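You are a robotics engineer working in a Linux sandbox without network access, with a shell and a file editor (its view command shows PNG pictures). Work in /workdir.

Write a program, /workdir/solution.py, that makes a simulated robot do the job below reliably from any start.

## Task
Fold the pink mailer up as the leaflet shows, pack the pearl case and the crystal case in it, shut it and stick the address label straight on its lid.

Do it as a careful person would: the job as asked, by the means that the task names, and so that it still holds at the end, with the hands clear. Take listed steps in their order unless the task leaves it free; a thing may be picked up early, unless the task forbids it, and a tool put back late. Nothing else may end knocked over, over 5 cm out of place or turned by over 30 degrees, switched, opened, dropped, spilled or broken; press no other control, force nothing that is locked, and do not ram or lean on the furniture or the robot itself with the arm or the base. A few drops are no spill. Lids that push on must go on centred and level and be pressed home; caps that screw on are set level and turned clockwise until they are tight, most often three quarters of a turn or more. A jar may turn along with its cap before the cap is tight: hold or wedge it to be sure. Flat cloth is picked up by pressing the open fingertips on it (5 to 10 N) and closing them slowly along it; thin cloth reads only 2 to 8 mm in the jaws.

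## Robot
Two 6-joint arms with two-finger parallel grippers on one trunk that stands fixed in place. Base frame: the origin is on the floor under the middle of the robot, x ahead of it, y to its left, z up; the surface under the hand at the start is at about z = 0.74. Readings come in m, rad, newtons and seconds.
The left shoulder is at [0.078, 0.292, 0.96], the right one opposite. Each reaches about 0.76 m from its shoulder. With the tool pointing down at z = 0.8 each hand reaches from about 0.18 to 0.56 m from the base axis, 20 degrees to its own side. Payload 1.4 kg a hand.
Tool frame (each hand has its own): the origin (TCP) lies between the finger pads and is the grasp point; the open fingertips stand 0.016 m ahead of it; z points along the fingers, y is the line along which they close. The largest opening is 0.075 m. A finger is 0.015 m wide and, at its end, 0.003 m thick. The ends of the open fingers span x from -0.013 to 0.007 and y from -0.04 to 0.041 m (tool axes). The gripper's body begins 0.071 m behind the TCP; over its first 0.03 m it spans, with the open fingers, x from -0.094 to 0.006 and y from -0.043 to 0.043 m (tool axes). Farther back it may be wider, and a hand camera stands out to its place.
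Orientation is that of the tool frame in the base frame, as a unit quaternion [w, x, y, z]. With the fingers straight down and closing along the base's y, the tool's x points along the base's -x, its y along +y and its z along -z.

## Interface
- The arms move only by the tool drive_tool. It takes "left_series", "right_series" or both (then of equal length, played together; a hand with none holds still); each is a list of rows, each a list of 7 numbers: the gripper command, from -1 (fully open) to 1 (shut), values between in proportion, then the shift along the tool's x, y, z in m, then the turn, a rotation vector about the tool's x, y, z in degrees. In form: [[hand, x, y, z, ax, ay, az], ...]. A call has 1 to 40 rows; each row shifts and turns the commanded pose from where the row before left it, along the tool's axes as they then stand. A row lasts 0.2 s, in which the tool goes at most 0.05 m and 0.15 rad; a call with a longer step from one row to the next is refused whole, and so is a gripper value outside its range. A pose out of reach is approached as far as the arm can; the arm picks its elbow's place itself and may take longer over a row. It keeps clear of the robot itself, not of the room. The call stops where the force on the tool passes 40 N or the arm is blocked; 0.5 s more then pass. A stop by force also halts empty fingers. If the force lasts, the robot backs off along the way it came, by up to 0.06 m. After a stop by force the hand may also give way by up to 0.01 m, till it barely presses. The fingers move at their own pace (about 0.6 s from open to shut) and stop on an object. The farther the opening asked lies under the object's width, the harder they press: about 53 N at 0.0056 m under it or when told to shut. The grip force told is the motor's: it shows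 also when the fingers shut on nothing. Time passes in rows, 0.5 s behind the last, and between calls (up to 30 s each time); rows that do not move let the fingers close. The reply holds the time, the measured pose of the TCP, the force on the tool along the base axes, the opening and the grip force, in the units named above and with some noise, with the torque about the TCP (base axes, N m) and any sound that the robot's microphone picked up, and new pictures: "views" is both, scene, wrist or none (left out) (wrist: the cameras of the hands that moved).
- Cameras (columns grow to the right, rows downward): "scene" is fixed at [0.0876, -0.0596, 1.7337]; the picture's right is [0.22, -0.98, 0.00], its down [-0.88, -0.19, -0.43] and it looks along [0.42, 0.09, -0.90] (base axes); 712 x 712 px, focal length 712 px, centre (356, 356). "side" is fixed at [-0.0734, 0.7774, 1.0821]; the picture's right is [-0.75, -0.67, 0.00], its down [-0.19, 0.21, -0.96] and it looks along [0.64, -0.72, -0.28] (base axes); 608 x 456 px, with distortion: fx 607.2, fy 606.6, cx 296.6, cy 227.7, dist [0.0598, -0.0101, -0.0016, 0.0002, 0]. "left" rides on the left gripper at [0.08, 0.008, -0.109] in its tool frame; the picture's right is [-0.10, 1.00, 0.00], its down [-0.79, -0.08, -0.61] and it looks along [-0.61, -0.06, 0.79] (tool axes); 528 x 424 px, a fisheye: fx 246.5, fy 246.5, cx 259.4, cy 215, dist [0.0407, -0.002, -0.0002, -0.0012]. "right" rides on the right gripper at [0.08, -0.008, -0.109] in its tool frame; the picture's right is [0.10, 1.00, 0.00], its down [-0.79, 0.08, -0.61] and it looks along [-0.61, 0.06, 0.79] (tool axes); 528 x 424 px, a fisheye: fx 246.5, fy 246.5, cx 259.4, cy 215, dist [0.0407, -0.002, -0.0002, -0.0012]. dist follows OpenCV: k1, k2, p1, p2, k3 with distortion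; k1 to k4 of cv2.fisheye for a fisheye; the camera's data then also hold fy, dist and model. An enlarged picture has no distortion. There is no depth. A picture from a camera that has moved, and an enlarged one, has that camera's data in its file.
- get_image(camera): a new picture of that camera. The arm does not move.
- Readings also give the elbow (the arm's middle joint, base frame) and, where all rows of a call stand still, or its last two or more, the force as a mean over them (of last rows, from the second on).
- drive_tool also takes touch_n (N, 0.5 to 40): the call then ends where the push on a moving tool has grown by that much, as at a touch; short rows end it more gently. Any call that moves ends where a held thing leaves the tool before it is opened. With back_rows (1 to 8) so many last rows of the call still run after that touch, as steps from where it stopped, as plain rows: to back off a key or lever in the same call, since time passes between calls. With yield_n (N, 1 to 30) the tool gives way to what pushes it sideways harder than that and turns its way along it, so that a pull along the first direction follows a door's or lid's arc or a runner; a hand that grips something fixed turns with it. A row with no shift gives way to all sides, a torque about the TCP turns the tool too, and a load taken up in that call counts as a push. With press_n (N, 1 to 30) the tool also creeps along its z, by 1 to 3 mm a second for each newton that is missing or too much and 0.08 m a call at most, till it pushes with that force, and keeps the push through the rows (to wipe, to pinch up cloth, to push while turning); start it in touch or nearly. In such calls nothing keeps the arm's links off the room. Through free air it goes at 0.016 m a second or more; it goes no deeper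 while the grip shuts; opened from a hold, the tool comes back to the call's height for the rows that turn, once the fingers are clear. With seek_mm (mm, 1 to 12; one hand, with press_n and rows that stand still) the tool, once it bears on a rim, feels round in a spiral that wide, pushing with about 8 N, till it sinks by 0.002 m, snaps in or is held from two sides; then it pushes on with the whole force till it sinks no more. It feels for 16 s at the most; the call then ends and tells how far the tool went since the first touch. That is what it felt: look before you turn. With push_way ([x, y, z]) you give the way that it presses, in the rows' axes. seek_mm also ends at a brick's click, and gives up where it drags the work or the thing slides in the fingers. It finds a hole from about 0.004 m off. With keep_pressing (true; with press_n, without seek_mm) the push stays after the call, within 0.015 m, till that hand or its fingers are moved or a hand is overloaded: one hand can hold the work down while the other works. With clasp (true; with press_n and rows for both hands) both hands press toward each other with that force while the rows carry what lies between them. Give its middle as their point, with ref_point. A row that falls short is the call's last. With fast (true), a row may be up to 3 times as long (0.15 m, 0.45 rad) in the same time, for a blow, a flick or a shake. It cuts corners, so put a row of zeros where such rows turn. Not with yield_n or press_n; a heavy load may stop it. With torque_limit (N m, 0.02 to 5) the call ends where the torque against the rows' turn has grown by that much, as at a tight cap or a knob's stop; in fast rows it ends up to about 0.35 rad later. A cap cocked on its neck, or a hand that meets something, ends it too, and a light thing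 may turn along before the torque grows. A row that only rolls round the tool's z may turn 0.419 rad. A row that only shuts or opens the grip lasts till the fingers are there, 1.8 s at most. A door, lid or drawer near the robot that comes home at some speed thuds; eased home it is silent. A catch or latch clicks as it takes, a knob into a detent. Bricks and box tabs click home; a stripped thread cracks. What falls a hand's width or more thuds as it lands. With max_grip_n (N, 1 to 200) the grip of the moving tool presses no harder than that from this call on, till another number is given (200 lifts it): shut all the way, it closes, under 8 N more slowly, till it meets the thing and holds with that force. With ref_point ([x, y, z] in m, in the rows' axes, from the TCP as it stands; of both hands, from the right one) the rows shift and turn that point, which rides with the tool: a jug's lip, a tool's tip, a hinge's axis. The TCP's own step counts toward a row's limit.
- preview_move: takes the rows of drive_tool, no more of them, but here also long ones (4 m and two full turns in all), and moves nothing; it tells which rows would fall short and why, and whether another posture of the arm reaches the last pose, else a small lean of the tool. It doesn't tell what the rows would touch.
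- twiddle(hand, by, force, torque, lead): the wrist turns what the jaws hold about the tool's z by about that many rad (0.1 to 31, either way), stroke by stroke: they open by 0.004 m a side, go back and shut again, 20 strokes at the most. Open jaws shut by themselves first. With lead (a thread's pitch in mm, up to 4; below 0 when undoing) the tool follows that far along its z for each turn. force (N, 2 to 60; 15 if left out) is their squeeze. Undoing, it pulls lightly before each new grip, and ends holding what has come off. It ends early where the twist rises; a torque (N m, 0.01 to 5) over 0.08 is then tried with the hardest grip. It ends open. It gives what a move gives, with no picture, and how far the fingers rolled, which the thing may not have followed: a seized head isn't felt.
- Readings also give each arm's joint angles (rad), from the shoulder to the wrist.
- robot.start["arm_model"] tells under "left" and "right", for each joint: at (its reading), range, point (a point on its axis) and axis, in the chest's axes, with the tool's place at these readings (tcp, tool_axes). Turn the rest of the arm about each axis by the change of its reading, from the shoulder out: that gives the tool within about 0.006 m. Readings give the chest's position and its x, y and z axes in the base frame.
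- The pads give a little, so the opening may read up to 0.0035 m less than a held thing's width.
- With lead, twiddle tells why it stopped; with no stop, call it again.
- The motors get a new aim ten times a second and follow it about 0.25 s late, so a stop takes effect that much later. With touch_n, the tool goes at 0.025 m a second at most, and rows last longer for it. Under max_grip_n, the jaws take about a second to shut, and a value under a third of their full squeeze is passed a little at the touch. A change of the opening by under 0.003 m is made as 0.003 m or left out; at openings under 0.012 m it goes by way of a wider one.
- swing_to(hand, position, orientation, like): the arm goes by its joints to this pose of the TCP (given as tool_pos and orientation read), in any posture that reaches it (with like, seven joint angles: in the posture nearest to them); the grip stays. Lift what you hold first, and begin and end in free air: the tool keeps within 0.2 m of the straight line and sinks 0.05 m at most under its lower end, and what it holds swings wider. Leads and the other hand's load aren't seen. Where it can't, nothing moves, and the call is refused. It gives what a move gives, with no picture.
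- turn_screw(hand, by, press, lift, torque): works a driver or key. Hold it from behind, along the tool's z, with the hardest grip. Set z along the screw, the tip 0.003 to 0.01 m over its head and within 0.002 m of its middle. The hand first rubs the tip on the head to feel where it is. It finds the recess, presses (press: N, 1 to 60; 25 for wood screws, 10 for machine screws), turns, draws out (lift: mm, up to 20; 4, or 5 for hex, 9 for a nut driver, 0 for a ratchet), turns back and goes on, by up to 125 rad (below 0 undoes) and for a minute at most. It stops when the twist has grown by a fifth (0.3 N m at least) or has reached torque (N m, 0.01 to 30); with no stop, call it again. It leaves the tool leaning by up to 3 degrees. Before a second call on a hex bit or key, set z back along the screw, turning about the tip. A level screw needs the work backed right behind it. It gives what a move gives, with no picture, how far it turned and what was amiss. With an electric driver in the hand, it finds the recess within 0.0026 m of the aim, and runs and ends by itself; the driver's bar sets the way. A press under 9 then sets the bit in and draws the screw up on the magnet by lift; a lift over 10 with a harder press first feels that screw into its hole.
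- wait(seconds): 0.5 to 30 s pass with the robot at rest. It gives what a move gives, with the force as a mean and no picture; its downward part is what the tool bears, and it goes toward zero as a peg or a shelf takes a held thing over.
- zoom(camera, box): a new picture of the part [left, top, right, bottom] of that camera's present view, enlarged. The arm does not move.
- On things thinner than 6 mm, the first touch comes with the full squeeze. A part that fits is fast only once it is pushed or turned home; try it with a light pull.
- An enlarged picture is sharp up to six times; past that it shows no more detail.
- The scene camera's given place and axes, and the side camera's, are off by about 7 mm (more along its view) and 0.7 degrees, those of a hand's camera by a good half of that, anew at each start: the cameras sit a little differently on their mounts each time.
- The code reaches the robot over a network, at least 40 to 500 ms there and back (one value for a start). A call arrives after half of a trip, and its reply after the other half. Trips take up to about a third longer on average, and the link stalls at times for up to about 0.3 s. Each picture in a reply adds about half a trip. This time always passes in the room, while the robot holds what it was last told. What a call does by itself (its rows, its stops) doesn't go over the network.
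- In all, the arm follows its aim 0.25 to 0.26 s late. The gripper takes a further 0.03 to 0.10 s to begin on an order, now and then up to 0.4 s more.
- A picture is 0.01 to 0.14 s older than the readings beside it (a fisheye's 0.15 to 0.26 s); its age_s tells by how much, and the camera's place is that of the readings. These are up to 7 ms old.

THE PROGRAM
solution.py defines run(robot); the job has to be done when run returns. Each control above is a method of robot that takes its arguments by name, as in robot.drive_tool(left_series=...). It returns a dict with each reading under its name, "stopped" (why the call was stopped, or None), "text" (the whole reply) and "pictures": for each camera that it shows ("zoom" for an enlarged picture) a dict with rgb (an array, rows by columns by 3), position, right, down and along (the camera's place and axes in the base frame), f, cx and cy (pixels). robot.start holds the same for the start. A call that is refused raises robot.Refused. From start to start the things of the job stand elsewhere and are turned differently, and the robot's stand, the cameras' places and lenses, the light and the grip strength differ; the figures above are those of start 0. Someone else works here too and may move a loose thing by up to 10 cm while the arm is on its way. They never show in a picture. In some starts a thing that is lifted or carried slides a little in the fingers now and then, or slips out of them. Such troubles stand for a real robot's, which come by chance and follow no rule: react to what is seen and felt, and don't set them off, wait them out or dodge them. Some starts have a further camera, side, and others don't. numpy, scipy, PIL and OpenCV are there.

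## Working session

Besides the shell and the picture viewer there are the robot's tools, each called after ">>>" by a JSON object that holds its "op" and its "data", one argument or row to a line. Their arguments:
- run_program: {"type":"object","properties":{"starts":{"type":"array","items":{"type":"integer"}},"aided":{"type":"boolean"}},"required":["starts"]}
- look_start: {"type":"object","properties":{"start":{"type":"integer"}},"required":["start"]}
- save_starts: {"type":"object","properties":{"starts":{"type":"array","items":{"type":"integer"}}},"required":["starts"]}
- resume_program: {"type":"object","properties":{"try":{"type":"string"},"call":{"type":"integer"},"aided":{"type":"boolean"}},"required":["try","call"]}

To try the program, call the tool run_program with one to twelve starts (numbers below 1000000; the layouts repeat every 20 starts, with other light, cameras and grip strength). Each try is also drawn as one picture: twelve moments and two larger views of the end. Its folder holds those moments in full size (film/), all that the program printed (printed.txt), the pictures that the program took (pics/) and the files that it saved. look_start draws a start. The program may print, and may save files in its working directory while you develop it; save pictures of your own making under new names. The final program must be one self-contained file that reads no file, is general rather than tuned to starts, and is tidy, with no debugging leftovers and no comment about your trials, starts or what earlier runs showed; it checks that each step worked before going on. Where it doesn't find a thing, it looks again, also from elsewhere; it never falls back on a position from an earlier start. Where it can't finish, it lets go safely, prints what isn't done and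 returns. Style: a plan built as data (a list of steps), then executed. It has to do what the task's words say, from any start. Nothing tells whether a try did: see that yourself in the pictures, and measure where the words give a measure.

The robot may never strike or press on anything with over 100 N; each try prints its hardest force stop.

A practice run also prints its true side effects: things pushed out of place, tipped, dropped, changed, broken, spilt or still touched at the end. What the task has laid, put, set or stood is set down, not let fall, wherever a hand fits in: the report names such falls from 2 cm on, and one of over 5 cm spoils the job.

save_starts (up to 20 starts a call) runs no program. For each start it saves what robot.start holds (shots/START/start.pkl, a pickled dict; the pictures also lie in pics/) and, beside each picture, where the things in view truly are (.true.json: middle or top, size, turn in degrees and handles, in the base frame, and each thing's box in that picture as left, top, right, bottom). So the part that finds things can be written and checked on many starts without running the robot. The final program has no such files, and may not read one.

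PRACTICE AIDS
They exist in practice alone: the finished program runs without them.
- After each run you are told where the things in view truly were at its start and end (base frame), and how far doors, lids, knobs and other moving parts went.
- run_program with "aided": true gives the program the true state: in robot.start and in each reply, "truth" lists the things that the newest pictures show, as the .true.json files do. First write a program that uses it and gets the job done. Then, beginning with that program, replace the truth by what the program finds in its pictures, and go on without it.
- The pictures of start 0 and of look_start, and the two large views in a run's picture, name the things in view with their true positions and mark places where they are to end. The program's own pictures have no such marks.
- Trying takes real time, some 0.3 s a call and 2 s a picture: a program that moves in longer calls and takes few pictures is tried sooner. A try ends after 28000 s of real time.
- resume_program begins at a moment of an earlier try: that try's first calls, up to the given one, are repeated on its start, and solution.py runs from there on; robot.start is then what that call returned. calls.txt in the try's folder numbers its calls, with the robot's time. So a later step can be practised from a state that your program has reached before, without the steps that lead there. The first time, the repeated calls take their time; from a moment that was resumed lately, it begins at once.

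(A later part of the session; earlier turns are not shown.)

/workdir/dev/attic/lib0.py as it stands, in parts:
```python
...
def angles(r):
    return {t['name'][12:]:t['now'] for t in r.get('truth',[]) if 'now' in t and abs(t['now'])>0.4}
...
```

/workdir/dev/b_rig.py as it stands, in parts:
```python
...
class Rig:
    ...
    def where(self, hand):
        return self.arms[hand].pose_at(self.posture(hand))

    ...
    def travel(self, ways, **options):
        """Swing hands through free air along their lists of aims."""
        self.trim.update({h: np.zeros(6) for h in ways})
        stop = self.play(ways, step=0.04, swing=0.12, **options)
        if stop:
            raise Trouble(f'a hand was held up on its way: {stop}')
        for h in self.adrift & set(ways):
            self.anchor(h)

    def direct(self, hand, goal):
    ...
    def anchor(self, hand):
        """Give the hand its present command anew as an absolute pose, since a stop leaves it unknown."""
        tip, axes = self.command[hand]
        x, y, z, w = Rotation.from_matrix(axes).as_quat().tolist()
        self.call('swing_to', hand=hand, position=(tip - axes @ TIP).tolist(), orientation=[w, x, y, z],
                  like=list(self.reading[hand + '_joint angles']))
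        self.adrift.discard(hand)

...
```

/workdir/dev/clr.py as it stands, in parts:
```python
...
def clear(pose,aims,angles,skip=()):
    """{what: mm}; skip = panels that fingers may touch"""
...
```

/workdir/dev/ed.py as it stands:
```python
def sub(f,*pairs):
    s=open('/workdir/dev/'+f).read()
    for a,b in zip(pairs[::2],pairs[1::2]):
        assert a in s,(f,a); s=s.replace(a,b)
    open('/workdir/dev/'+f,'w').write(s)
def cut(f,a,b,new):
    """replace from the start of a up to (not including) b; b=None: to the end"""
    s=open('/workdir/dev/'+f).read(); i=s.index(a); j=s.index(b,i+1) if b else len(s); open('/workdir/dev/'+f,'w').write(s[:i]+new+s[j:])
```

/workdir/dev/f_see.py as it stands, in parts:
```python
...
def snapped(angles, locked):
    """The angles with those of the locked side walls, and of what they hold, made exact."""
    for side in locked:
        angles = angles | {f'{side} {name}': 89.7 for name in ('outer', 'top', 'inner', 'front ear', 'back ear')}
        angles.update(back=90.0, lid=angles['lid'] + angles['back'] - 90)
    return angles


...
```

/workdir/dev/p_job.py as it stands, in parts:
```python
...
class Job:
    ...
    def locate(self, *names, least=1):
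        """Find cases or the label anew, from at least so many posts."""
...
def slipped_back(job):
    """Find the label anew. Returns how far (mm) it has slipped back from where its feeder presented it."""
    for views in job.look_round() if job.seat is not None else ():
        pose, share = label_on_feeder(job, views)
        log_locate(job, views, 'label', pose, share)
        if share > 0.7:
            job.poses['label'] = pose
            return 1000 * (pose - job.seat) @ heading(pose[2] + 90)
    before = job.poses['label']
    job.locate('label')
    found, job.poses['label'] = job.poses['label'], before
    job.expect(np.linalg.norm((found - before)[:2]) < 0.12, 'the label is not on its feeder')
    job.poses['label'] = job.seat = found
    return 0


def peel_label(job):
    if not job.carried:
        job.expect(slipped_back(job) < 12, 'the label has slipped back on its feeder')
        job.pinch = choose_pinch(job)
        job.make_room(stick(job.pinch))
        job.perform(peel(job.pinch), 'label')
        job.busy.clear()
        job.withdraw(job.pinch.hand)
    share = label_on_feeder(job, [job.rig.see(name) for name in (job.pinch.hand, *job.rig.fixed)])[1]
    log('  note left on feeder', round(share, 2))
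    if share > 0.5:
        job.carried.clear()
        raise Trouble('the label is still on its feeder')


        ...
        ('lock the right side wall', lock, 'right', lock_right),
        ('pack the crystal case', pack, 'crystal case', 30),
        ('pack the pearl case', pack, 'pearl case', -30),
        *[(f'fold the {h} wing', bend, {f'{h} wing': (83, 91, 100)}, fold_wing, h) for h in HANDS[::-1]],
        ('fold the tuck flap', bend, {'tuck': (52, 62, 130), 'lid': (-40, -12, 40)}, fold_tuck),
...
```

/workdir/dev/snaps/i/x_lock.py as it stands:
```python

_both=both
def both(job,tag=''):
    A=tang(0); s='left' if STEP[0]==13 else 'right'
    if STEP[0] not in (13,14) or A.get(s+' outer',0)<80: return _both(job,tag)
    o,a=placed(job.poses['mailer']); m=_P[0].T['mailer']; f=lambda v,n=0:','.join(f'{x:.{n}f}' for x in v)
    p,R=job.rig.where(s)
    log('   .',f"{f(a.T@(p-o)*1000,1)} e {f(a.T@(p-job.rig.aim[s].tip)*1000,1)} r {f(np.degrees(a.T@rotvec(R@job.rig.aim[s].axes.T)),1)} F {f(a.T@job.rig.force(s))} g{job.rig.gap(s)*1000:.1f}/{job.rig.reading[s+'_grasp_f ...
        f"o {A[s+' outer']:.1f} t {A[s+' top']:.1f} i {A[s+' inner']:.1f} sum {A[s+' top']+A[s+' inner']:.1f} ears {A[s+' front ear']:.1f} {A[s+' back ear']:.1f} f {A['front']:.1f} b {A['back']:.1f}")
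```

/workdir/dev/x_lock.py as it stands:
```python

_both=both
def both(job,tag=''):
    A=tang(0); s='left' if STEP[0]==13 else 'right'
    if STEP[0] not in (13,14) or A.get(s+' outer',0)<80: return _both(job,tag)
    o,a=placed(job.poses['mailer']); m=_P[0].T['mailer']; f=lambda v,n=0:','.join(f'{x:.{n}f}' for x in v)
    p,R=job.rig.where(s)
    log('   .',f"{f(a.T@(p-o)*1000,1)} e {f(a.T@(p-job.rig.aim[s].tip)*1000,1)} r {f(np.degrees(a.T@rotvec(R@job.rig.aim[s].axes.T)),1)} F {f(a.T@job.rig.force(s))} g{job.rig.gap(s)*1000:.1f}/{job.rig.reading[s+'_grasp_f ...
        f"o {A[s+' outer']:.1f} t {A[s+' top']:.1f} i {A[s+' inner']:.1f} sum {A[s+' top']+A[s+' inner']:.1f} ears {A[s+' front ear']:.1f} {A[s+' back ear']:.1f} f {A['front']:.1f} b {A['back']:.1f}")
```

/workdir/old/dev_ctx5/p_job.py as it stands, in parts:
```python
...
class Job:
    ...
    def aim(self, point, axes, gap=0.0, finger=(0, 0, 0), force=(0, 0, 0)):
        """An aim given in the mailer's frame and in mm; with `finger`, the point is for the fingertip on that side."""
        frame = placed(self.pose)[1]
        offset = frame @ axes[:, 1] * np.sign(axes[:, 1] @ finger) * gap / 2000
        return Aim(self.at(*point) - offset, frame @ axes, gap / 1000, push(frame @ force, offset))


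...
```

>>> {"op": "resume_program", "data": {
  "try": "122_start86",
  "call": 280
}}

```text
start 86: the program ran to its end; ended at 564 s after 1 calls; force stops 0; side effects: parcel is still touched; parcel front is still touched; picture: runs/123_start86/film.png
truly, at the start (base frame, m): pink mailer middle [0.317, -0.095, 0.741], turned -2.0 degrees; pearl case middle [0.557, 0.241, 0.748], turned -165.0 degrees; pink mailer inside top [0.317, -0.091, 0.742], turned -2.0 degrees; crystal case middle [0.273, 0.255, 0.748], turned -124.0 degrees; address label middle [0.536, -0.3, 0.815], turned -114.0 degrees; pink mailer tuck flap middle [0.324, 0.137, 0.741], turned to -0.0 degrees (shut 90.0, open 0.0); pink mailer lid middle [0.322, 0.062, 0.741], turned to -0.0 degrees (shut 90.0, open 0.0); pink mailer front wall middle [0.315, -0.174, 0.741], turned to 0.0 degrees (shut 90.0, open 0.0); pink mailer left lid wing middle [0.219, 0.066, 0.741], turned to 0.0 degrees (shut 90.0, open 0.0); pink mailer left front ear middle [0.203, -0.17, 0.741], turned to -0.0 degrees (shut 90.0, open 0.0); pink mailer right lid wing middle [0.424, 0.061, 0.741], turned to 0.0 degrees (shut 90.0, open 0.0); pink mailer left outer wall middle [0.198, -0.092, 0.741], turned to -0.0 degrees (shut 90.0, open 0.0); pink mailer back wall middle [0.319, -0.016, 0.741], turned to -0.0 degrees (shut 90.0, open 0.0); pink mailer right front ear middle [0.427, -0.176, 0.741], turned to -0.0 degrees (shut 90.0, open 0.0); pink mailer right outer wall middle [0.437, -0.099, 0.741], turned to -0.0 degrees (shut 90.0, open 0.0); pink mailer left wall top middle [0.168, -0.091, 0.741], turned to -0.0 degrees (shut 90.0, open 0.0)
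truly, at the end (base frame, m): pink mailer middle [0.33, 0.004, 0.741], turned -90.0 degrees; pearl case middle [0.557, 0.241, 0.748], turned -165.0 degrees; pink mailer inside top [0.334, 0.004, 0.743], turned -90.0 degrees; crystal case middle [0.301, 0.351, 0.748], turned -120.0 degrees; address label middle [0.536, -0.3, 0.815], turned -114.0 degrees; pink mailer left front ear middle [0.252, 0.116, 0.746], turned to 0.4 degrees (shut 90.0, open 0.0); pink mailer front wall middle [0.251, 0.004, 0.746], turned to 11.3 degrees (shut 90.0, open 0.0); pink mailer left outer wall middle [0.329, 0.123, 0.741], turned to 0.4 degrees (shut 90.0, open 0.0); pink mailer left wall top middle [0.329, 0.153, 0.742], turned to 0.5 degrees (shut 90.0, open 0.0); pink mailer left inner wall middle [0.329, 0.181, 0.752], turned to 21.0 degrees (shut 90.0, open 0.0); pink mailer left back ear middle [0.407, 0.091, 0.764], turned to 95.0 degrees (shut 90.0, open 0.0); pink mailer back wall middle [0.409, 0.004, 0.741], turned to -0.1 degrees (shut 90.0, open 0.0); pink mailer right front ear middle [0.252, -0.108, 0.746], turned to 0.3 degrees (shut 90.0, open 0.0); pink mailer right outer wall middle [0.33, -0.116, 0.741], turned to 0.2 degrees (shut 90.0, open 0.0); pink mailer right back ear middle [0.408, -0.084, 0.764], turned to 93.2 degrees (shut 90.0, open 0.0); pink mailer right inner wall middle [0.33, -0.173, 0.752], turned to 21.7 degrees (shut 90.0, open 0.0)
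truly, parts that move: pink mailer tuck flap turns from 90 (shut) to 0 (open) degrees: -0 at the start, -0 to 0.1 on the way, 0.1 at the end; pink mailer lid turns from 90 (shut) to 0 (open) degrees: -0 at the start, -0 to 0.1 on the way, 0 at the end; pink mailer front wall turns from 90 (shut) to 0 (open) degrees: 0 at the start, 0 to 38.8 on the way, 11.3 at the end; pink mailer left lid wing turns from 90 (shut) to 0 (open) degrees: 0 at the start, 0 to 1 on the way, 0.9 at the end; pink mailer left front ear turns from 90 (shut) to 0 (open) degrees: -0 at the start, -0 to 0.5 on the way, 0.4 at the end; pink mailer right lid wing turns from 90 (shut) to 0 (open) degrees: 0 at the start, 0 to 1 on the way, 0.1 at the end; pink mailer left outer wall turns from 90 (shut) to 0 (open) degrees: -0 at the start, -0.2 to 0.4 on the way, 0.4 at the end; pink mailer back wall turns from 90 (shut) to 0 (open) degrees: -0 at the start, -0.1 to 0.1 on the way, -0.1 at the end
1.1, 24.3]
left_wrist_torque: [-0.08, -0.64, 0.06]
left_finger_gap: 0.054
left_grasp_force: 3.7
left_joint angles: [0.744, 0.927, 0.0, 1.503, 1.178, 1.166, -0.948]
left_elbow: [0.2301, 0.1441, 1.1191]
right_tool_pos: [0.4006, -0.2489, 0.9475]
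right_orientation: [0.035, 0.019, 0.999, 0.013]
right_ft_force: [0.7, 0.4, 1.3]
right_wrist_torque: [-0.01, 0.02, -0.03]
right_finger_gap: 0.0747
right_grasp_force: 0.0
right_joint angles: [0.12, 0.38, 0.0, 1.491, 1.197, 1.553, 0.159]
right_elbow: [0.1769, -0.286, 1.2051]
left joints allow a turn about the tool's z of: [1.047, -3.142]
chest position: [-0.0001, -0.0001, 0.9601]
chest axes: [[1.0, 0.0, 0.0002], [0.0, 1.0, 0.0001], [-0.0002, -0.0001, 1.0]]
STOPPED None
time: 564.3
left_tool_pos: [0.2603, 0.0696, 0.771]
left_orientation: [-0.21, 0.678, 0.668, -0.222]
left_ft_force: [0.8, 0.6, 3.3]
left_mean force: [0.01, -0.17, 1.87]
left_wrist_torque: [-0.03, -0.04, -0.01]
left_finger_gap: 0.05
left_grasp_force: 0.1
left_joint angles: [0.744, 0.927, 0.0, 1.501, 1.192, 1.157, -0.944]
left_elbow: [0.2301, 0.1441, 1.1191]
right_tool_pos: [0.4007, -0.2488, 0.9475]
right_orientation: [0.035, 0.019, 0.999, 0.013]
right_ft_force: [0.2, 0.1, -0.1]
right_mean force: [-0.44, 0.02, -0.24]
right_wrist_torque: [0.0, -0.02, 0.0]
right_finger_gap: 0.0747
right_grasp_force: 0.1
right_joint angles: [0.122, 0.38, 0.0, 1.489, 1.197, 1.553, 0.159]
right_elbow: [0.1769, -0.286, 1.2051]
chest position: [0.0, 0.0, 0.9601]
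chest axes: [[1.0, 0.0, 0.0], [0.0, 1.0, 0.0], [0.0, 0.0, 1.0]]
```

```bash
cd /workdir/dev; python3 - <<'E'
import sys
sys.path.insert(0,'/workdir/dev')
from ed import *
sub('b_rig.py',"""        for h in self.adrift & set(ways):
            self.anchor(h)
""","""        for h in ways:      # an overloaded hand gives way without a word
            if h in self.adrift or np.linalg.norm(self.where(h)[0] - self.aim[h].tip) > 0.012:
                self.anchor(h)
""")
sub('f_see.py',"""lid=angles['lid'] + angles['back'] - 90)""","""lid=min(angles['lid'] + angles['back'] - 90, 91.0))""")
sub('p_job.py',"""    if share > 0.5:
        job.carried.clear()""","""    if share > 0.57:
        job.carried.clear()""")
E
grep -h "in label" ../runs/12[02]_*/log.txt | awk '{print $4}' | uniq | tr '\n' ' '; grep -n -A45 "step 21" ../runs/122_start80/log.txt | cut -c1-200
```

```text
20,0,-0.3 20,-0,-0.1 22,-3,0.0 22,-3,-0.0 22,-3,0.3 19,1,-0.1 19,1,-0.0 19,1,-0.2 20,5,-0.3 20,5,-0.4 21,4,-0.4 23,5,-0.2 23,5,-0.3 18,-0,0.6 19,1,0.5 20,3,2.6 20,2,2.5 18,4,-0.3 18,3,-0.3 22,1,0.2 19,4,0.6 19,5,0.6 19,4,0.7 18,4,0.5 21,3,0.4 17,6,-0.5 17,6,-0.6 24,1,-0.2 23,0,-0.3 21,3,-0.4 21,3,-0.5 21,2,0.2 21,2,0.3 286:[564] === step 21 peel the label off its feeder cpu 88 mb 501
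287-[569]   at label n4 e-4,4,-3.3 q0.90
288-[569]   pinch Pinch(hand='right', side=1, tilt=35, roll=0) 0.005
289-[572]   gR 2.5,3.3,0.0 q0.83
290-[576]     . r R 245,102,71 e 0,-0,-0 F -0.6,-0.5,-0.3 g30  | box -0,1,1 -0 t0 
291-[577]     . r R 251,118,72 e -1,1,0 F 0.8,-1.5,0.6 g30  | box -0,1,1 -0 t0 
292-[578]     . r R 255,126,88 e -1,-1,-2 F 0.5,-1.2,-0.5 g30  | box -0,1,1 -0 t0 
293-[579]     . r R 250,118,83 e -0,4,1 F -0.2,2.0,-0.2 g0  | box -0,1,1 -0 t0 
294-[580]     . r R 258,132,160 e -1,-0,-2 F -1.4,-0.3,-0.2 g0  | box -0,1,1 -0 t0 
295-[584]   note left on feeder 0.0
296-[584] === step 22 lay the label on the lid cpu 91 mb 501
297-[586]   gR 1.1,-1.2,0.0 q0.80
298-[590]     . r R 21,-6,103 e 1,1,1 F -1.5,-0.4,0.0 g0  | box -0,1,1 -0 t0 
299-[591]     . r R 20,-8,95 e 0,1,3 F -0.1,-0.1,-0.1 g0  | box -0,1,1 -0 t0 
300-[592]     . r R 20,-21,62 e -0,1,2 F 1.2,0.1,1.2 g0  | box -0,0,1 -0 t0 
301-[594]   gL -0.6,-2.5,0.0 q0.88
302-[595]     . l R 20,-21,62 e 0,1,2 F 0.4,0.3,0.3 g0 | L 21,16,62 e 1,-0,2 F -0.1,-0.4,0.5 g0 apart 26 | box -0,0,1 -0 t0 
303-[596]     . l R 20,-21,62 e 0,1,2 F -0.5,-0.6,-0.8 g0 | L 20,15,55 e 0,-1,1 F -1.4,-1.3,14.0 g0 apart 27 | box -0,0,1 -0 t0 
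304-[597]     . r R 20,-48,65 e 0,1,0 F -0.1,-0.2,0.0 g10 | L 20,15,55 e 0,-2,0 F -2.3,-1.2,14.2 g0  | box -0,0,1 -0 t0 
305-[598]     . r R 20,-64,123 e 0,-0,-0 F 0.3,0.0,-1.7 g10 | L 20,15,55 e 0,-2,0 F -2.5,-0.5,14.1 g0  | box -0,0,1 -0 t0 
306-[600]     . l L 22,16,113 e 2,-1,-1 F 0.1,-0.2,-0.8 g0  | box -0,0,1 -0 t0 l=92 tk=88
307-[605]   look 378,-1,-93 d-1,-1,0 e-1,-1,0.5 q0.75 tk=100/88 rt=90/83 ri=88/96
308-[605]   in label 20,3,2.6 e-1,0,0.0 q0.96
309-[605] === step 23 press the label on cpu 93 mb 501
310-[609]   look 378,-1,-93 d0,0,0 e-1,-1,0.5 q0.76 tk=100/88 rt=90/83 ri=88/96
311-[609]   in label 20,3,2.6 e-1,0,0.0 q0.96
312-[609]   room [  0.378  -0.001 -92.533] -> [  0.36   0.   -90.  ] rating 14
313-[609]   drag mailer 4 of 4 [('left', array([0.37, 0.08, 0.79]), array([-0.5, -0.9,  0. ])), ('right', array([ 0.41, -0.07,  0.8 ]), array([-0.9,  0. , -0.3]))]
314-[620]   look 355,-2,-90 d-5,-2,-0 e-1,-1,0.6 q0.75 rt=89/83 ri=88/96
315-[622]   gL -0.3,-1.9,0.0 q0.94
316-[623]     . l L 20,31,62 e -0,-1,-1 F -0.2,-0.2,-0.8 g36  | box -1,1,1 -1 t0 
317-[624]     . l L 21,17,61 e 1,-1,-1 F -0.9,-1.3,0.1 g36  | box -1,1,1 -1 t0 
318-[625]     . l L 20,2,62 e -0,-1,-1 F -0.9,0.5,-0.2 g36  | box -1,1,1 -1 t0 
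319-[626]     . l L 20,-13,61 e 0,-0,-2 F -0.3,-0.4,0.2 g36  | box -1,1,1 -1 t0 
320-[627]     . l L 20,-29,62 e -0,-1,-1 F 1.4,-0.1,-0.5 g36  | box -1,1,1 -1 t0 
321-[628]     . l L 20,-29,113 e -0,-2,-2 F 0.9,-0.2,-0.6 g36  | box -1,1,1 -1 t0 
322-[633]   look 355,-2,-90 d-0,-0,0 e-1,-1,0.6 q0.75 rt=90/83 ri=88/96
323-[633]   in label 20,2,2.5 e-0,0,0.1 q0.91
324-[633] END OK
```

View /workdir/runs/122_start80/film.png

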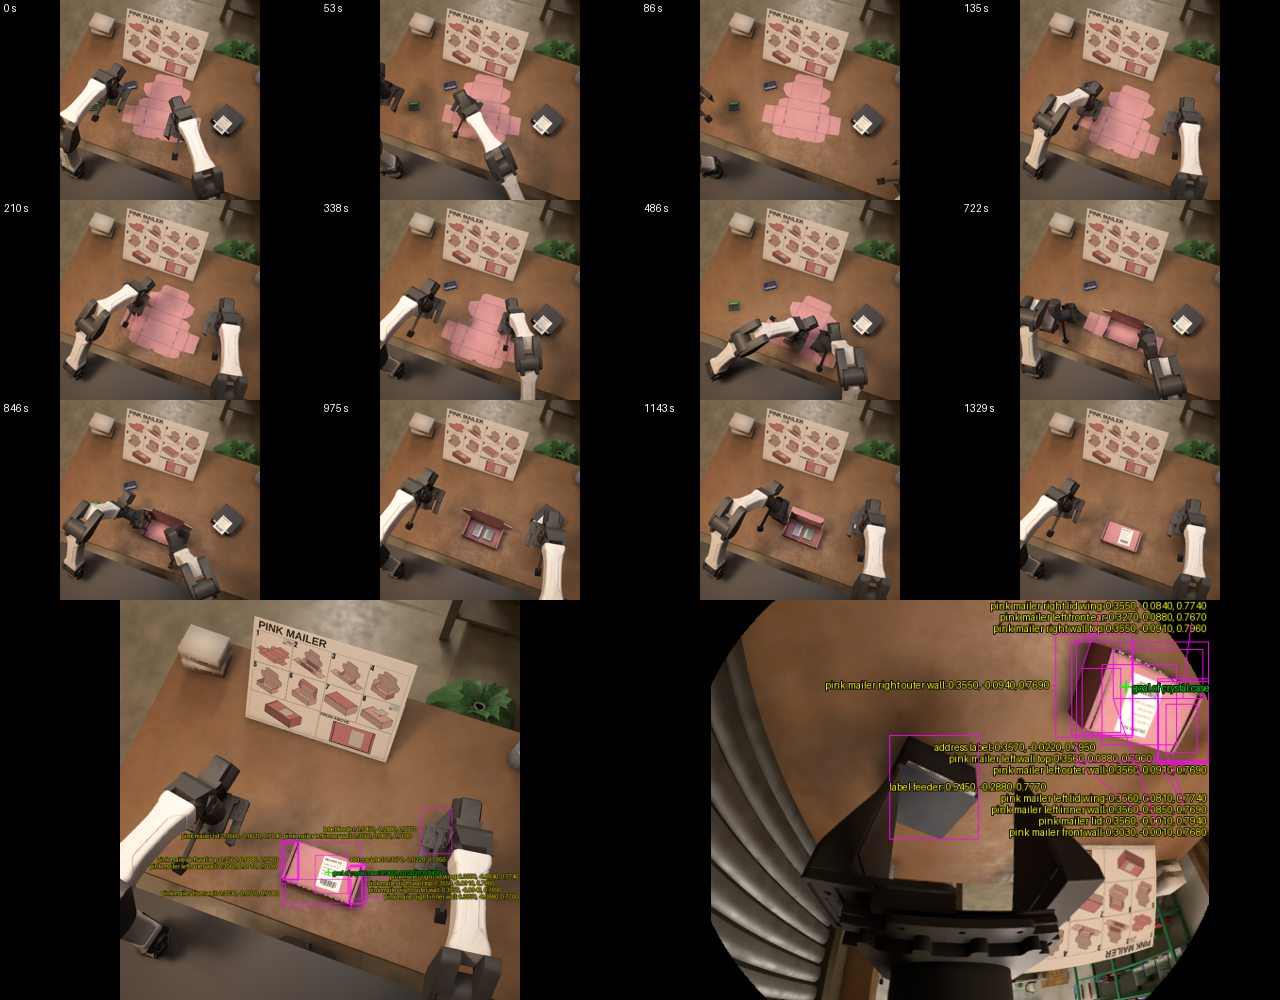

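```bash
cd /workdir/dev; grep -h "at label" ../runs/12[02]_*/log.txt | awk '{print $4,$5,$6}' | tr '\n' '|'; echo; sed -n '1,252p' f_see.py | sed -n '1,175p'
```

```text
n12 e-1,1,-0.2 q0.90|n12 e-2,2,0.0 q0.80|n4 e-1,3,-0.2 q0.89|n12 e0,2,-0.6 q0.86|n4 e-2,3,-0.1 q0.74|n12 e-5,2,-0.6 q0.98|n12 e-3,3,-0.5 q0.84|n4 e-3,3,-0.2 q0.84|n12 e-3,3,0.8 q0.95|n4 e-3,2,0.8 q0.94|n12 e-1,2,0.0 q0.94|n12 e-1,0,0.5 q0.86|n4 e-1,-0,0.9 q0.70|n8 e-1,0,0.6 q0.84|n12 e-2,2,0.1 q0.95|n4 e-2,2,0.1 q0.94|n12 e-3,2,-0.2 q0.91|n12 e-2,1,-0.0 q0.88|n4 e-4,4,-3.3 q0.90|n12 e-3,3,0.3 q0.97|n4 e-2,3,1.1 q0.94|n12 e-1,5,-0.7 q0.91|n4 e-1,5,-0.3 q0.86|n12 e-3,-1,-0.4 q0.89|n4 e-7,0,-0.4 q0.76|n12 e0,3,-1.0 q0.76|n4 e-0,3,-0.6 q0.80|n12 e-3,2,-0.3 q0.95|n4 e-3,2,1.4 q0.90|n12 e-2,3,0.8 q0.88|n9 e-3,2,-0.6 q0.93|n3 e-3,2,-0.2 q0.92|n12 e-4,3,-0.3 q0.96|n4 e-4,2,1.2 q0.95|n12 e-1,1,-0.3 q0.83|n4 e-1,1,-0.3 q0.84|


# ---------------------------------------------------------------- colours

WOOD = np.array([0.105, 0.087])


class Colours:
    """What each pixel of a view looks like, with the camera's colour cast taken out."""

    def __init__(self, rgb):
        red, green, blue = np.moveaxis(cv2.GaussianBlur(rgb.astype(np.float32), (0, 0), 0.8), -1, 0)
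        self.light = (red + green + blue) / 3
        tint = np.stack([red - green, green - blue], -1) / (3 * self.light + 15)[..., None]
        table = (np.abs(tint - WOOD) < 0.04).all(-1) & (self.light > 40)
        if table.mean() > 0.02:
            tint -= np.median(tint[table], 0) - WOOD
        self.red, self.yellow = tint[..., 0], tint[..., 1]
        self.wood = ramp(self.red, 0.05, 0.08) * ramp(self.yellow, 0.035, 0.065) * ramp(self.light, 15, 35)
        self.pink = ramp(self.red, 0.045, 0.075) * (1 - ramp(self.yellow, 0.025, 0.06)) * ramp(self.light, 18, 35)
        self.ground = np.minimum(self.wood + self.pink, 1)
        self.anything = np.ones_like(self.ground)
        self.usual = np.median(self.light[table]) if table.any() else 100.0
        self.look = np.stack([np.log(self.light + 12), 4 * self.red, 6 * self.yellow], -1)

    @cached_property
    def white(self):
        return ramp(self.light / self.usual, 1.15, 1.4) * (1 - ramp(np.hypot(self.red, self.yellow), 0.04, 0.07))

    @cached_property
    def dark(self):
        return (1 - ramp(self.light / self.usual, 0.9, 1.2)) * (1 - ramp(np.hypot(self.red, self.yellow), 0.05, 0.08))

    @cached_property
    def blue(self):
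        return ramp(-self.yellow, 0.04, 0.09) * (1 - ramp(self.red, 0.0, 0.04))

    @cached_property
    def green(self):
        return ramp(-self.red, 0.04, 0.1) * ramp(self.yellow, -0.01, 0.03)


def ramp(values, low, high):
    return np.clip((values - low) / (high - low), 0, 1).astype(np.float32)


# ---------------------------------------------------------------- fitting models to edges

Edges = namedtuple('Edges', 'points along inward part')
OF_CARD, OF_BLOCK, OF_LABEL = ('pink', 'anything'), ('anything', 'ground'), ('white', 'anything')   # what lies inside and outside an edge


def border(outline, step, margin=1.5):
    """Points along a flat polygon's sides, with the directions along them and into it."""
    outline = np.array(outline, float)
    hand = np.sign(cv2.contourArea(outline.astype(np.float32), True))
    rows = []
    for a, b in zip(outline, np.roll(outline, -1, 0)):
        length, way = np.linalg.norm(b - a), np.r_[unit(b - a), 0]
        count = int((length - 2 * margin) / step + 0.7)
        rows += [(np.r_[a, 0] + way * (length / 2 + step * (i - (count - 1) / 2)), way, hand * np.cross(UP, way)) for i in range(count)]
    return [np.array(column) for column in zip(*rows)]


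def steps_across(view, edges, offsets, kind):
    """How plain a step of colour there is at each offset (px) outward of edge points, and how the offset grows as they move."""
    pixels = view.project(edges.points)
    moves = np.stack([view.project(edges.points + 1e-4 * axis) - pixels for axis in np.eye(3)], 1) / 1e-4
    tangent, inward = (np.einsum('nk,nkj->nj', way, moves) for way in (edges.along, edges.inward))
    normal = unit(np.c_[-tangent[:, 1], tangent[:, 0]])
    normal = normal[:, None] * -np.sign((inward * normal).sum(1))[:, None, None]
    lines, colours = pixels[:, None] + offsets[:, None] * normal, view.colours
    merit = np.linalg.norm(view.sample(colours.look, lines - 1.3 * normal) - view.sample(colours.look, lines + 1.3 * normal), axis=-1) / 0.12
    for name, side in zip(kind, (-2.3, 2.3)):
        merit *= view.sample(getattr(colours, name), lines + side * normal)
    return merit * view.inside(pixels, 8)[:, None], (moves * normal).sum(-1)


def support(views, edges, kind=OF_CARD, slack=0.0008):
    """For each edge point that no arm hides, between 0 and 1, how well its view bears it out."""
    shares = [np.zeros(0)]
    for view, seen in zip(views, edges):
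        if len(seen.part):
            merit, _ = steps_across(view, seen, np.linspace(-1, 1, 3) * slack * view.scale(seen.points), kind)
            pixels = view.project(seen.points[:, None] + seen.inward[:, None] * [[0.003], [-0.003]])
            free = view.sample(view.colours.white if kind == OF_LABEL else view.colours.ground, pixels).max(1) > 0.5
            shares.append(ramp(merit.max(1), 0.6, 2)[free & view.inside(pixels, 8).all(1)])
    return np.concatenate(shares)


def vote(views, edges, motions, changes, kind=OF_CARD):
    """Of these small changes of the state, the one that lays most edge points on steps of colour."""
    votes = np.zeros(len(changes))
    for view, seen in zip(views, edges):
        if len(seen.part):
            stride = max(1.0, 0.001 * view.scale(seen.points))
            merit, slope = steps_across(view, seen, np.arange(-24, 25) * stride, kind)
            offsets = np.einsum('nk,njk->nj', slope, motions(seen)[:, :changes.shape[1]]) @ changes.T / stride
            merit = cv2.blur(ramp(merit, 0.6, 2), (3, 1))
            votes += np.take_along_axis(merit, np.clip(offsets.round().astype(int) + 24, 0, 48), 1).sum(0)
    return changes[np.argmax(votes)] * votes.any()


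def refine(views, edges, motions, spread, state, expected, reach, kind=OF_CARD):
    """One step that brings edges nearer to where the views show them; each view may be a little off by itself.

    `motions(edges)` tells how their points move with each value of the state.
    """
    rows, misses = [np.zeros((0, len(state) + 3 * len(views)))], [np.zeros(0)]
    for i, (view, seen) in enumerate(zip(views, edges)):
        if len(seen.part):
            scale, line = view.scale(seen.points), np.linspace(-1, 1, 21)
            merit, slope = steps_across(view, seen, line * (reach * scale + 1), kind)
            miss, good = peaks(np.sqrt(merit) * (1 - 0.4 * line ** 2), line * (reach * scale + 1))
            own = np.zeros((len(miss), 3 * len(views)))
            own[:, 3 * i:3 * i + 3] = slope * view.doubt
            noise = np.hypot(0.6, scale * max(0.0005, reach / 4))
            rows.append(np.c_[np.einsum('nk,njk->nj', slope, motions(seen)) * spread, own][good] / noise)
            misses.append(miss[good] / noise)
    pull = np.r_[(expected - state) / spread, np.zeros(3 * len(views))]
    change, _ = robust_step(np.vstack(rows), np.concatenate(misses), 1.0, 4 * np.eye(len(pull)), 4 * pull)
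    return state + change[:len(state)] * spread


NUDGES = np.mgrid[-7:8, -7:8, -4:5].reshape(3, -1).T * [0.002, 0.002, 1.0]


def turned_about(points, pivot, axis):
    """How points move per degree of a turn."""
    return np.radians(np.cross(axis, points - pivot))


def sliding(points, pose):
    """How the points of a thing on the table move with its x, y and turn."""
    return np.stack(np.broadcast_arrays(X, Y, turned_about(points, placed(pose)[0], UP)), 1)


# ---------------------------------------------------------------- the folded mailer in pictures

CREASES = list(PANELS)[1:]


def carriers(name):
    """The creases that a panel turns with."""
    return [] if name == 'base' else carriers(PANELS[name][0]) + [name]


CARRIED = np.array([[crease in carriers(name) for crease in CREASES] for name in PANELS])
CONVEX = [ConvexHull(outline).equations for *_, outline in PANELS.values()]


def trace_panels():
    """The borders of all panels and slots on the flat blank (mm), and for each point the crease that it lies on, or -1."""
    parts = [(i, border(outline, 4.0)) for i, (*_, outline) in enumerate(PANELS.values())]
    parts += [(0, (points, along, -inward)) for points, along, inward in (border(1000 * slot, 4.0) for slot in SLOTS)]
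    rim = Edges(*(np.vstack([part[k] for _, part in parts]) for k in range(3)), np.concatenate([[i] * len(part[0]) for i, part in parts]))
    creases = np.full(len(rim.part), -1)
    for i, (name, (parent, point, way, outline)) in list(enumerate(PANELS.items()))[1:]:
        across = np.array([-way[1], way[0]])
        ends = [at for at in outline if abs((np.array(at) - point) @ way) < 0.5] @ across
        on = (np.abs((rim.points[:, :2] - point) @ way) < 0.5) & (np.abs(rim.points[:, :2] @ across - ends.mean()) < np.ptp(ends) / 2)
        creases[on & np.isin(rim.part, [i, list(PANELS).index(parent)])] = i - 1
    return rim, creases


RIM, ON_CREASE = trace_panels()


def folded(state):
    """Each panel's turn and shift (mm) in the base frame, for a state: the mailer's pose and then its creases' angles."""
    origin, axes = placed(state[:3])
    turns, shifts = map(np.array, zip(*fold(dict(zip(CREASES, state[3:]))).values()))
    return axes @ turns, shifts @ axes.T + 1000 * origin
```

```bash
cd /workdir/dev; sed -n '300,402p' f_see.py; cat looks.py | head -50
```

```text
def block_edges(views, pose, size, foot=0.0):
    """For each view, the outline of an upright block against what is behind it."""
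    (origin, axes), half, edges = placed(pose), np.array(size) / 2, []
    middle = origin + (foot + half[2]) * UP
    for view in views:
        eye, rows = (view.position - middle) @ axes, []
        for (along, a, b), i, j in product(permutations(range(3)), (-1, 1), (-1, 1)):
            if i * eye[a] > half[a] and j * eye[b] <= half[b]:
                ways = axes.T[[along, a, b]]
                rows += [(middle + [t, i * half[a], j * half[b]] @ ways, ways[0], -j * ways[2], 0)
                         for t in np.arange(0.004 - half[along], half[along] - 0.003, 0.003)]
        edges.append(Edges(*map(np.array, zip(*rows))))
    return edges


def label_edges(views, pose, height):
    points, along, inward = LABEL_RIM
    axes = placed(pose)[1]
    return [Edges(in_room(pose, points / 1000 + height * UP), along @ axes.T, inward @ axes.T, np.zeros(len(points), int))] * len(views)


def feeder_pose(label):
    return label + FEEDER_BEHIND * heading(label[2] + 90)


def borne_out(views, edges, kind, slack=0.0008):
    shares = support(views, edges, kind, slack)
    return shares.sum() / (len(shares) + 15)


def fit_outline(views, outline, kind, pose):
    """The pose near the given one at which `outline(pose)` fits the views, and the share of it that they bear out."""
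    def motions(edges):
        return sliding(edges.points, pose)

    pose = pose + vote(views, outline(pose), motions, NUDGES * [1, 1, 2.5], kind)
    for reach in (0.003, 0.002, 0.001):
        pose = refine(views, outline(pose), motions, np.array([0.01, 0.01, 8]), pose, pose, reach, kind)
    return pose, borne_out(views, outline(pose), kind)


def seeming_shift(view, edges, kind, pivot):
    """How far aside from where they are expected one view shows these edges, at the pivot, and the share that it then bears out."""
    def shifted(state):
        return [edges._replace(points=pivot + (edges.points - pivot) @ rot(np.radians(state[[4, 5, 2]])).T + state[[0, 1, 3]])]

    def motions(seen):
        about_x, about_y, about_z = (turned_about(seen.points, pivot, axis) for axis in np.eye(3))
        return np.stack(np.broadcast_arrays(X, Y, about_z, UP, about_x, about_y), 1)

    def fit(state):
        for reach in (0.004, 0.003, 0.002, 0.0012):
            state = refine([view], shifted(state), motions, np.array([0.003, 0.003, 1.0, 0.0004, 0.5, 0.5]), state, 0 * state, reach, kind)
        return np.r_[state[:2], 0], borne_out([view], shifted(state), kind)

    view.doubt = 0.0
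    fits = fit(np.zeros(6)), fit(np.r_[vote([view], [edges], motions, NUDGES, kind), 0, 0, 0])
    return max(fits, key=lambda one: one[1] - 5 * np.linalg.norm(one[0]))


def density(views, hue, height, width):
    """A map of how much of a colour the views show round each place at this height."""
    cells = 2 * int(width / CELL / 2) + 1
    return sum(cv2.blur(view.from_above(getattr(view.colours, hue), height), (cells, cells)) for view in views)


def summits(chart, count, least):
    """The highest places of a map that lie apart from each other."""
    tops = (chart >= cv2.dilate(chart, np.ones((13, 13), np.uint8))) & (chart > least)
    return GRID[tops][np.argsort(-chart[tops])[:count], :2]


def case_edges(views, name, pose, card):
    """For each view, as much of a case's outline as the card in this state leaves to be seen."""
    outlines, panels = block_edges(views, pose, CASES[name], CARD / 2), folded(card)
    shown = [unhidden(view, *panels, 1000 * edges.points, 0) for view, edges in zip(views, outlines)]
    return [Edges(*(column[free] for column in edges)) for edges, free in zip(outlines, shown)]


def find_case(views, name, card, last=None):
    """Where a case lies, at its last place or anywhere else, and how well the views bear that out."""
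    def patches(hue):       # of a case's size, with none of the hue round them
        return np.maximum(density(views, hue, 0.011, 0.05) - 2 * density(views, hue, 0.011, 0.12), 0)

    chart = sum((1 if case == name else -1) * patches(hue) for case, hue in HUES.items()) * ramp(density(views, 'ground', 0, 0.15), 0.3, 1)
    starts = [np.r_[spot, angle] for spot in summits(chart, 3, max(0.4 * chart.max(), 0.08)) for angle in range(0, 180, 20)]
    fits = [fit_outline(views, lambda pose: case_edges(views, name, pose, card), OF_BLOCK, start) for start in starts + [last] if start is not None]
    return max(fits, key=lambda fit: fit[1], default=(None, 0))


def fit_label(views, pose, height=FEEDER[2]):
    return fit_outline(views, lambda pose: label_edges(views, pose, height), OF_LABEL, pose)


def find_label(views):
    """Where the label lies on its feeder, and how well the views bear both out."""
    chart = density(views, 'white', FEEDER[2], 0.06) * density(views, 'dark', FEEDER[2], 0.15)
    spots = summits(chart, 5, 0.15 * chart.max() + 0.02)
    fits = [fit_label(views, np.r_[spot, angle]) for spot in spots for angle in range(0, 180, 20)]
    rated = [(pose + spin * UP, share, borne_out(views, block_edges(views, feeder_pose(pose + spin * UP), FEEDER), OF_BLOCK, 0.002))
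             for pose, share in fits for spin in (0, 180) if share > 0.4]
    pose, share, feeder = max(rated, key=lambda fit: fit[1] + fit[2], default=(None, 0, 0))
    return pose, min(share, feeder + 0.2)
def load(run):
    d=glob.glob(f'/workdir/runs/{run}*')[0]; f=open(d+'/looks.pkl','rb'); out=[]
    while True:
        try: r=pickle.load(f)
        except EOFError: return out
        r['dir']=d; out.append(r)
def views_of(r):
    vs=[]
    for m in r['views']:
        v=make(View,m); v.doubt=0.002 if v.model=='fisheye' else 0.0005; v.rgb=cv2.imread(picfile(r['dir'],m['call']))[...,::-1].copy(); vs.append(v)
    return vs
def tile(ims,cols,size=None,name='m'):
    if size: ims=[cv2.resize(i,None,fx=size/i.shape[1],fy=size/i.shape[1],interpolation=cv2.INTER_AREA) for i in ims]
    W=max(i.shape[1] for i in ims); rows=[]
    for k in range(0,len(ims),cols):
        r=ims[k:k+cols]; R=np.zeros((max(i.shape[0] for i in r),W*cols,3),np.uint8)
        for j,i in enumerate(r): R[:i.shape[0],j*W:j*W+i.shape[1]]=i
        rows.append(R)
    cv2.imwrite(f'/workdir/view/{name}.png',np.vstack(rows)[...,::-1])
_PF={}
def picfile(d,call):
    if d not in _PF:
        calls=[int(l.split()[0]) for l in open(d+'/calls.txt') if l.split()[-1] in('get_image','zoom')]
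        fs=sorted((f for f in glob.glob(d+'/pics/*.png') if not os.path.basename(f).startswith('000')),key=lambda f:int(os.path.basename(f).split('_')[0]))
        _PF[d]=dict(zip(calls[::-1],fs[::-1]))
    return _PF[d][call]
def draw(vs,edges,kind=OF_CARD):
    ims=[]
    for v,e in zip(vs,edges):
        im=v.rgb.copy()
        if len(e.part):
            p=v.project(e.points); m,_=steps_across(v,e,np.linspace(-1,1,3)*0.0008*v.scale(e.points),kind)
            for q,g in zip(p,m.max(1)): cv2.circle(im,tuple(((q-0.5)*4).astype(int).tolist()),4,(0,255,0) if g>1.2 else (0,0,255),-1,cv2.LINE_AA,2)
        ims.append(im)
    return ims
```

```bash
cd /workdir/dev; python3 - <<'E'
import sys
sys.path.insert(0,'/workdir/dev')
from ed import *
sub('p_job.py',"""    job.locate('label')
    found,""","""    job.locate('label', least=3)
    found,""")
E
ls -t /workdir/view | head -20; ls /workdir; ls /workdir/runs | head -8
```

```text
m.png
blank.png
leaf2.png
leaf.png
sc16.png
sc12.png
sc8.png
sc4.png
sc0.png
dev
old
pics
runs
shots
solution.py
start0
view
002_start0
003_start0
004_start0
005_start0
006_start0
007_start14
007_start15
007_start16
```

View /workdir/view/leaf2.png

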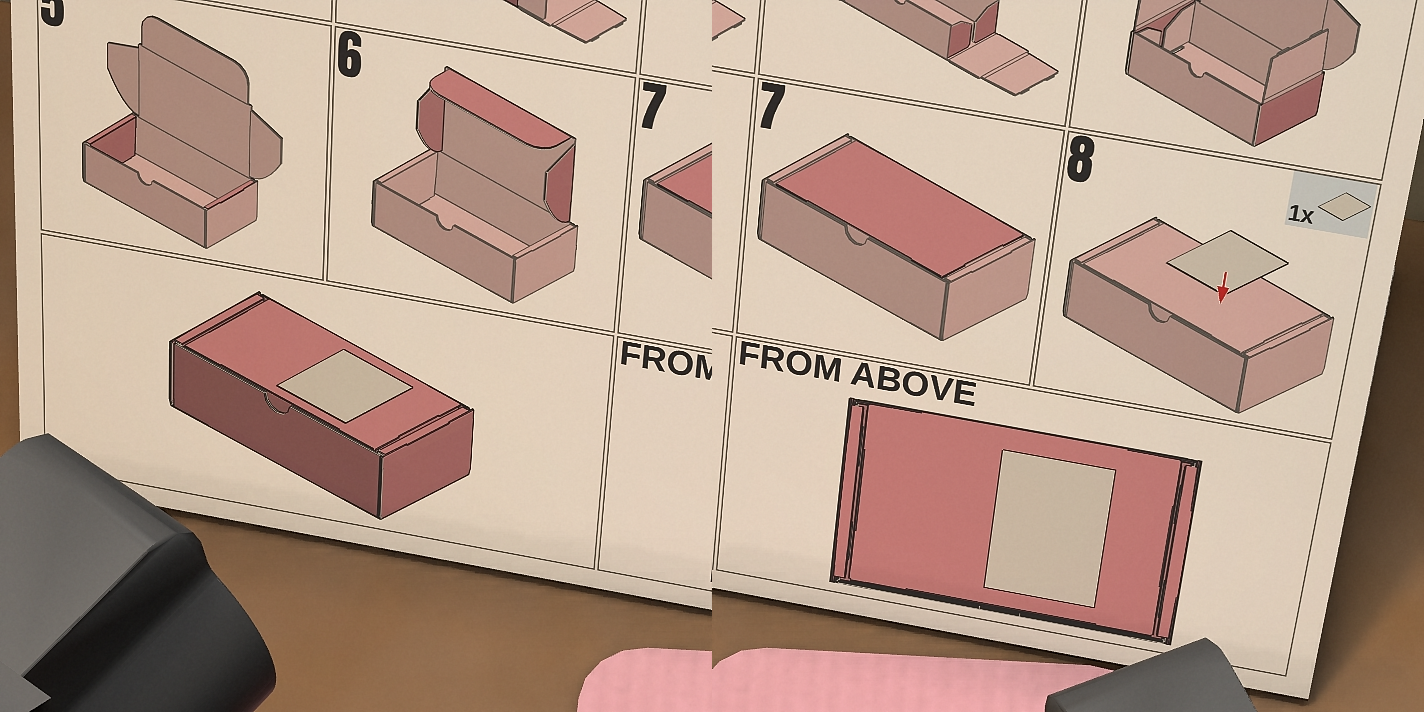

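```bash
cd /workdir/dev; python3 - <<'E'
import sys
sys.path.insert(0,'/workdir/dev')
from ed import *
sub('p_job.py',"""        ('pack the crystal case', pack, 'crystal case', 30),
        ('pack the pearl case', pack, 'pearl case', -30),
""","""        ('pack the pearl case', pack, 'pearl case', 30),
        ('pack the crystal case', pack, 'crystal case', -30),
""")
E
grep -n "^CASES" *.py; cat dryall; ./bld x_lock.py; (./dry 10 11 12 13 > /tmp/d1 2>&1 &  ./dry 14 15 16 17 > /tmp/d2 2>&1; wait); cat /tmp/d1 /tmp/d2 | cut -c1-250
```

```text
f_see.py:292:CASES = {'pearl case': (0.070, 0.042, 0.016), 'crystal case': (0.056, 0.046, 0.016)}
#!/bin/bash
(./dry 0 1 2 3 4 5 6 7 8 9 > /tmp/a.txt 2>&1 &  ./dry 10 11 12 13 14 15 16 17 18 19 > /tmp/b.txt 2>&1; wait); cat /tmp/a.txt /tmp/b.txt | sed 's/Traceback.*in run//' | cut -c1-260
built 132972
10 2:30,-4,-90r14 4:29,-2,-90r13 5:31,-6,-84r14 8:33,-4,-90r14 13:35,-10,-90r14 14:36,0,-72r14 Sc P425,-1,35,200005r 56s ok
11 3:30,4,-90r10 Sp 3:31,4,-90r14 6:31,0,-90r14 7:32,4,-90r14 10:32,10,-78r10 Sc 10:32,10,-78r14 11:33,0,-96r14 13:37,0,-90r12 14:37,14,-90r14 19:37,0,-90r14 P458,-1,35,00005r 21:39,0,-72r14 64s ok
12 2:30,0,-90r14 5:31,0,-84r14 8:32,2,-90r9 10:32,2,-78r14 11:32,2,-102r14 12:31,0,-84r14 13:39,-4,-90r13 14:36,8,-90r14 Sp 20:36,0,-90r14 P452,-1,35,00005r 21:39,0,-72r14 61s ok
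13 4:31,0,-90r14 8:36,0,-96r13 13:38,0,-90r14 P359,-1,35,00005r 21:39,0,-72r14 32s ok
14 3:39,0,-90r14 4:31,0,-90r14 8:35,0,-90r14 P366,1,35,00005r 21:40,0,-90r14 23:37,0,-90r14 42s ok
15 4:33,2,-90r14 6:31,0,-90r14 8:33,0,-90r14 13:38,0,-90r14 P368,-1,35,00005r 21:39,0,-72r14 38s ok
16 4:33,2,-90r14 6:31,0,-90r14 8:33,0,-90r14 13:35,-2,-90r14 P368,1,35,00005r 21:40,0,-90r14 23:37,0,-90r14 38s ok
17 2:30,0,-90r14 3:30,0,-90r14 5:32,0,-90r14 10:32,0,-78r12 11:32,0,-102r13 12:32,0,-90r14 13:38,-4,-84r14 14:38,10,-90r14 Fp 19:38,0,-90r14 P447,1,35,00005r 23:37,0,-90r14 62s ok
```

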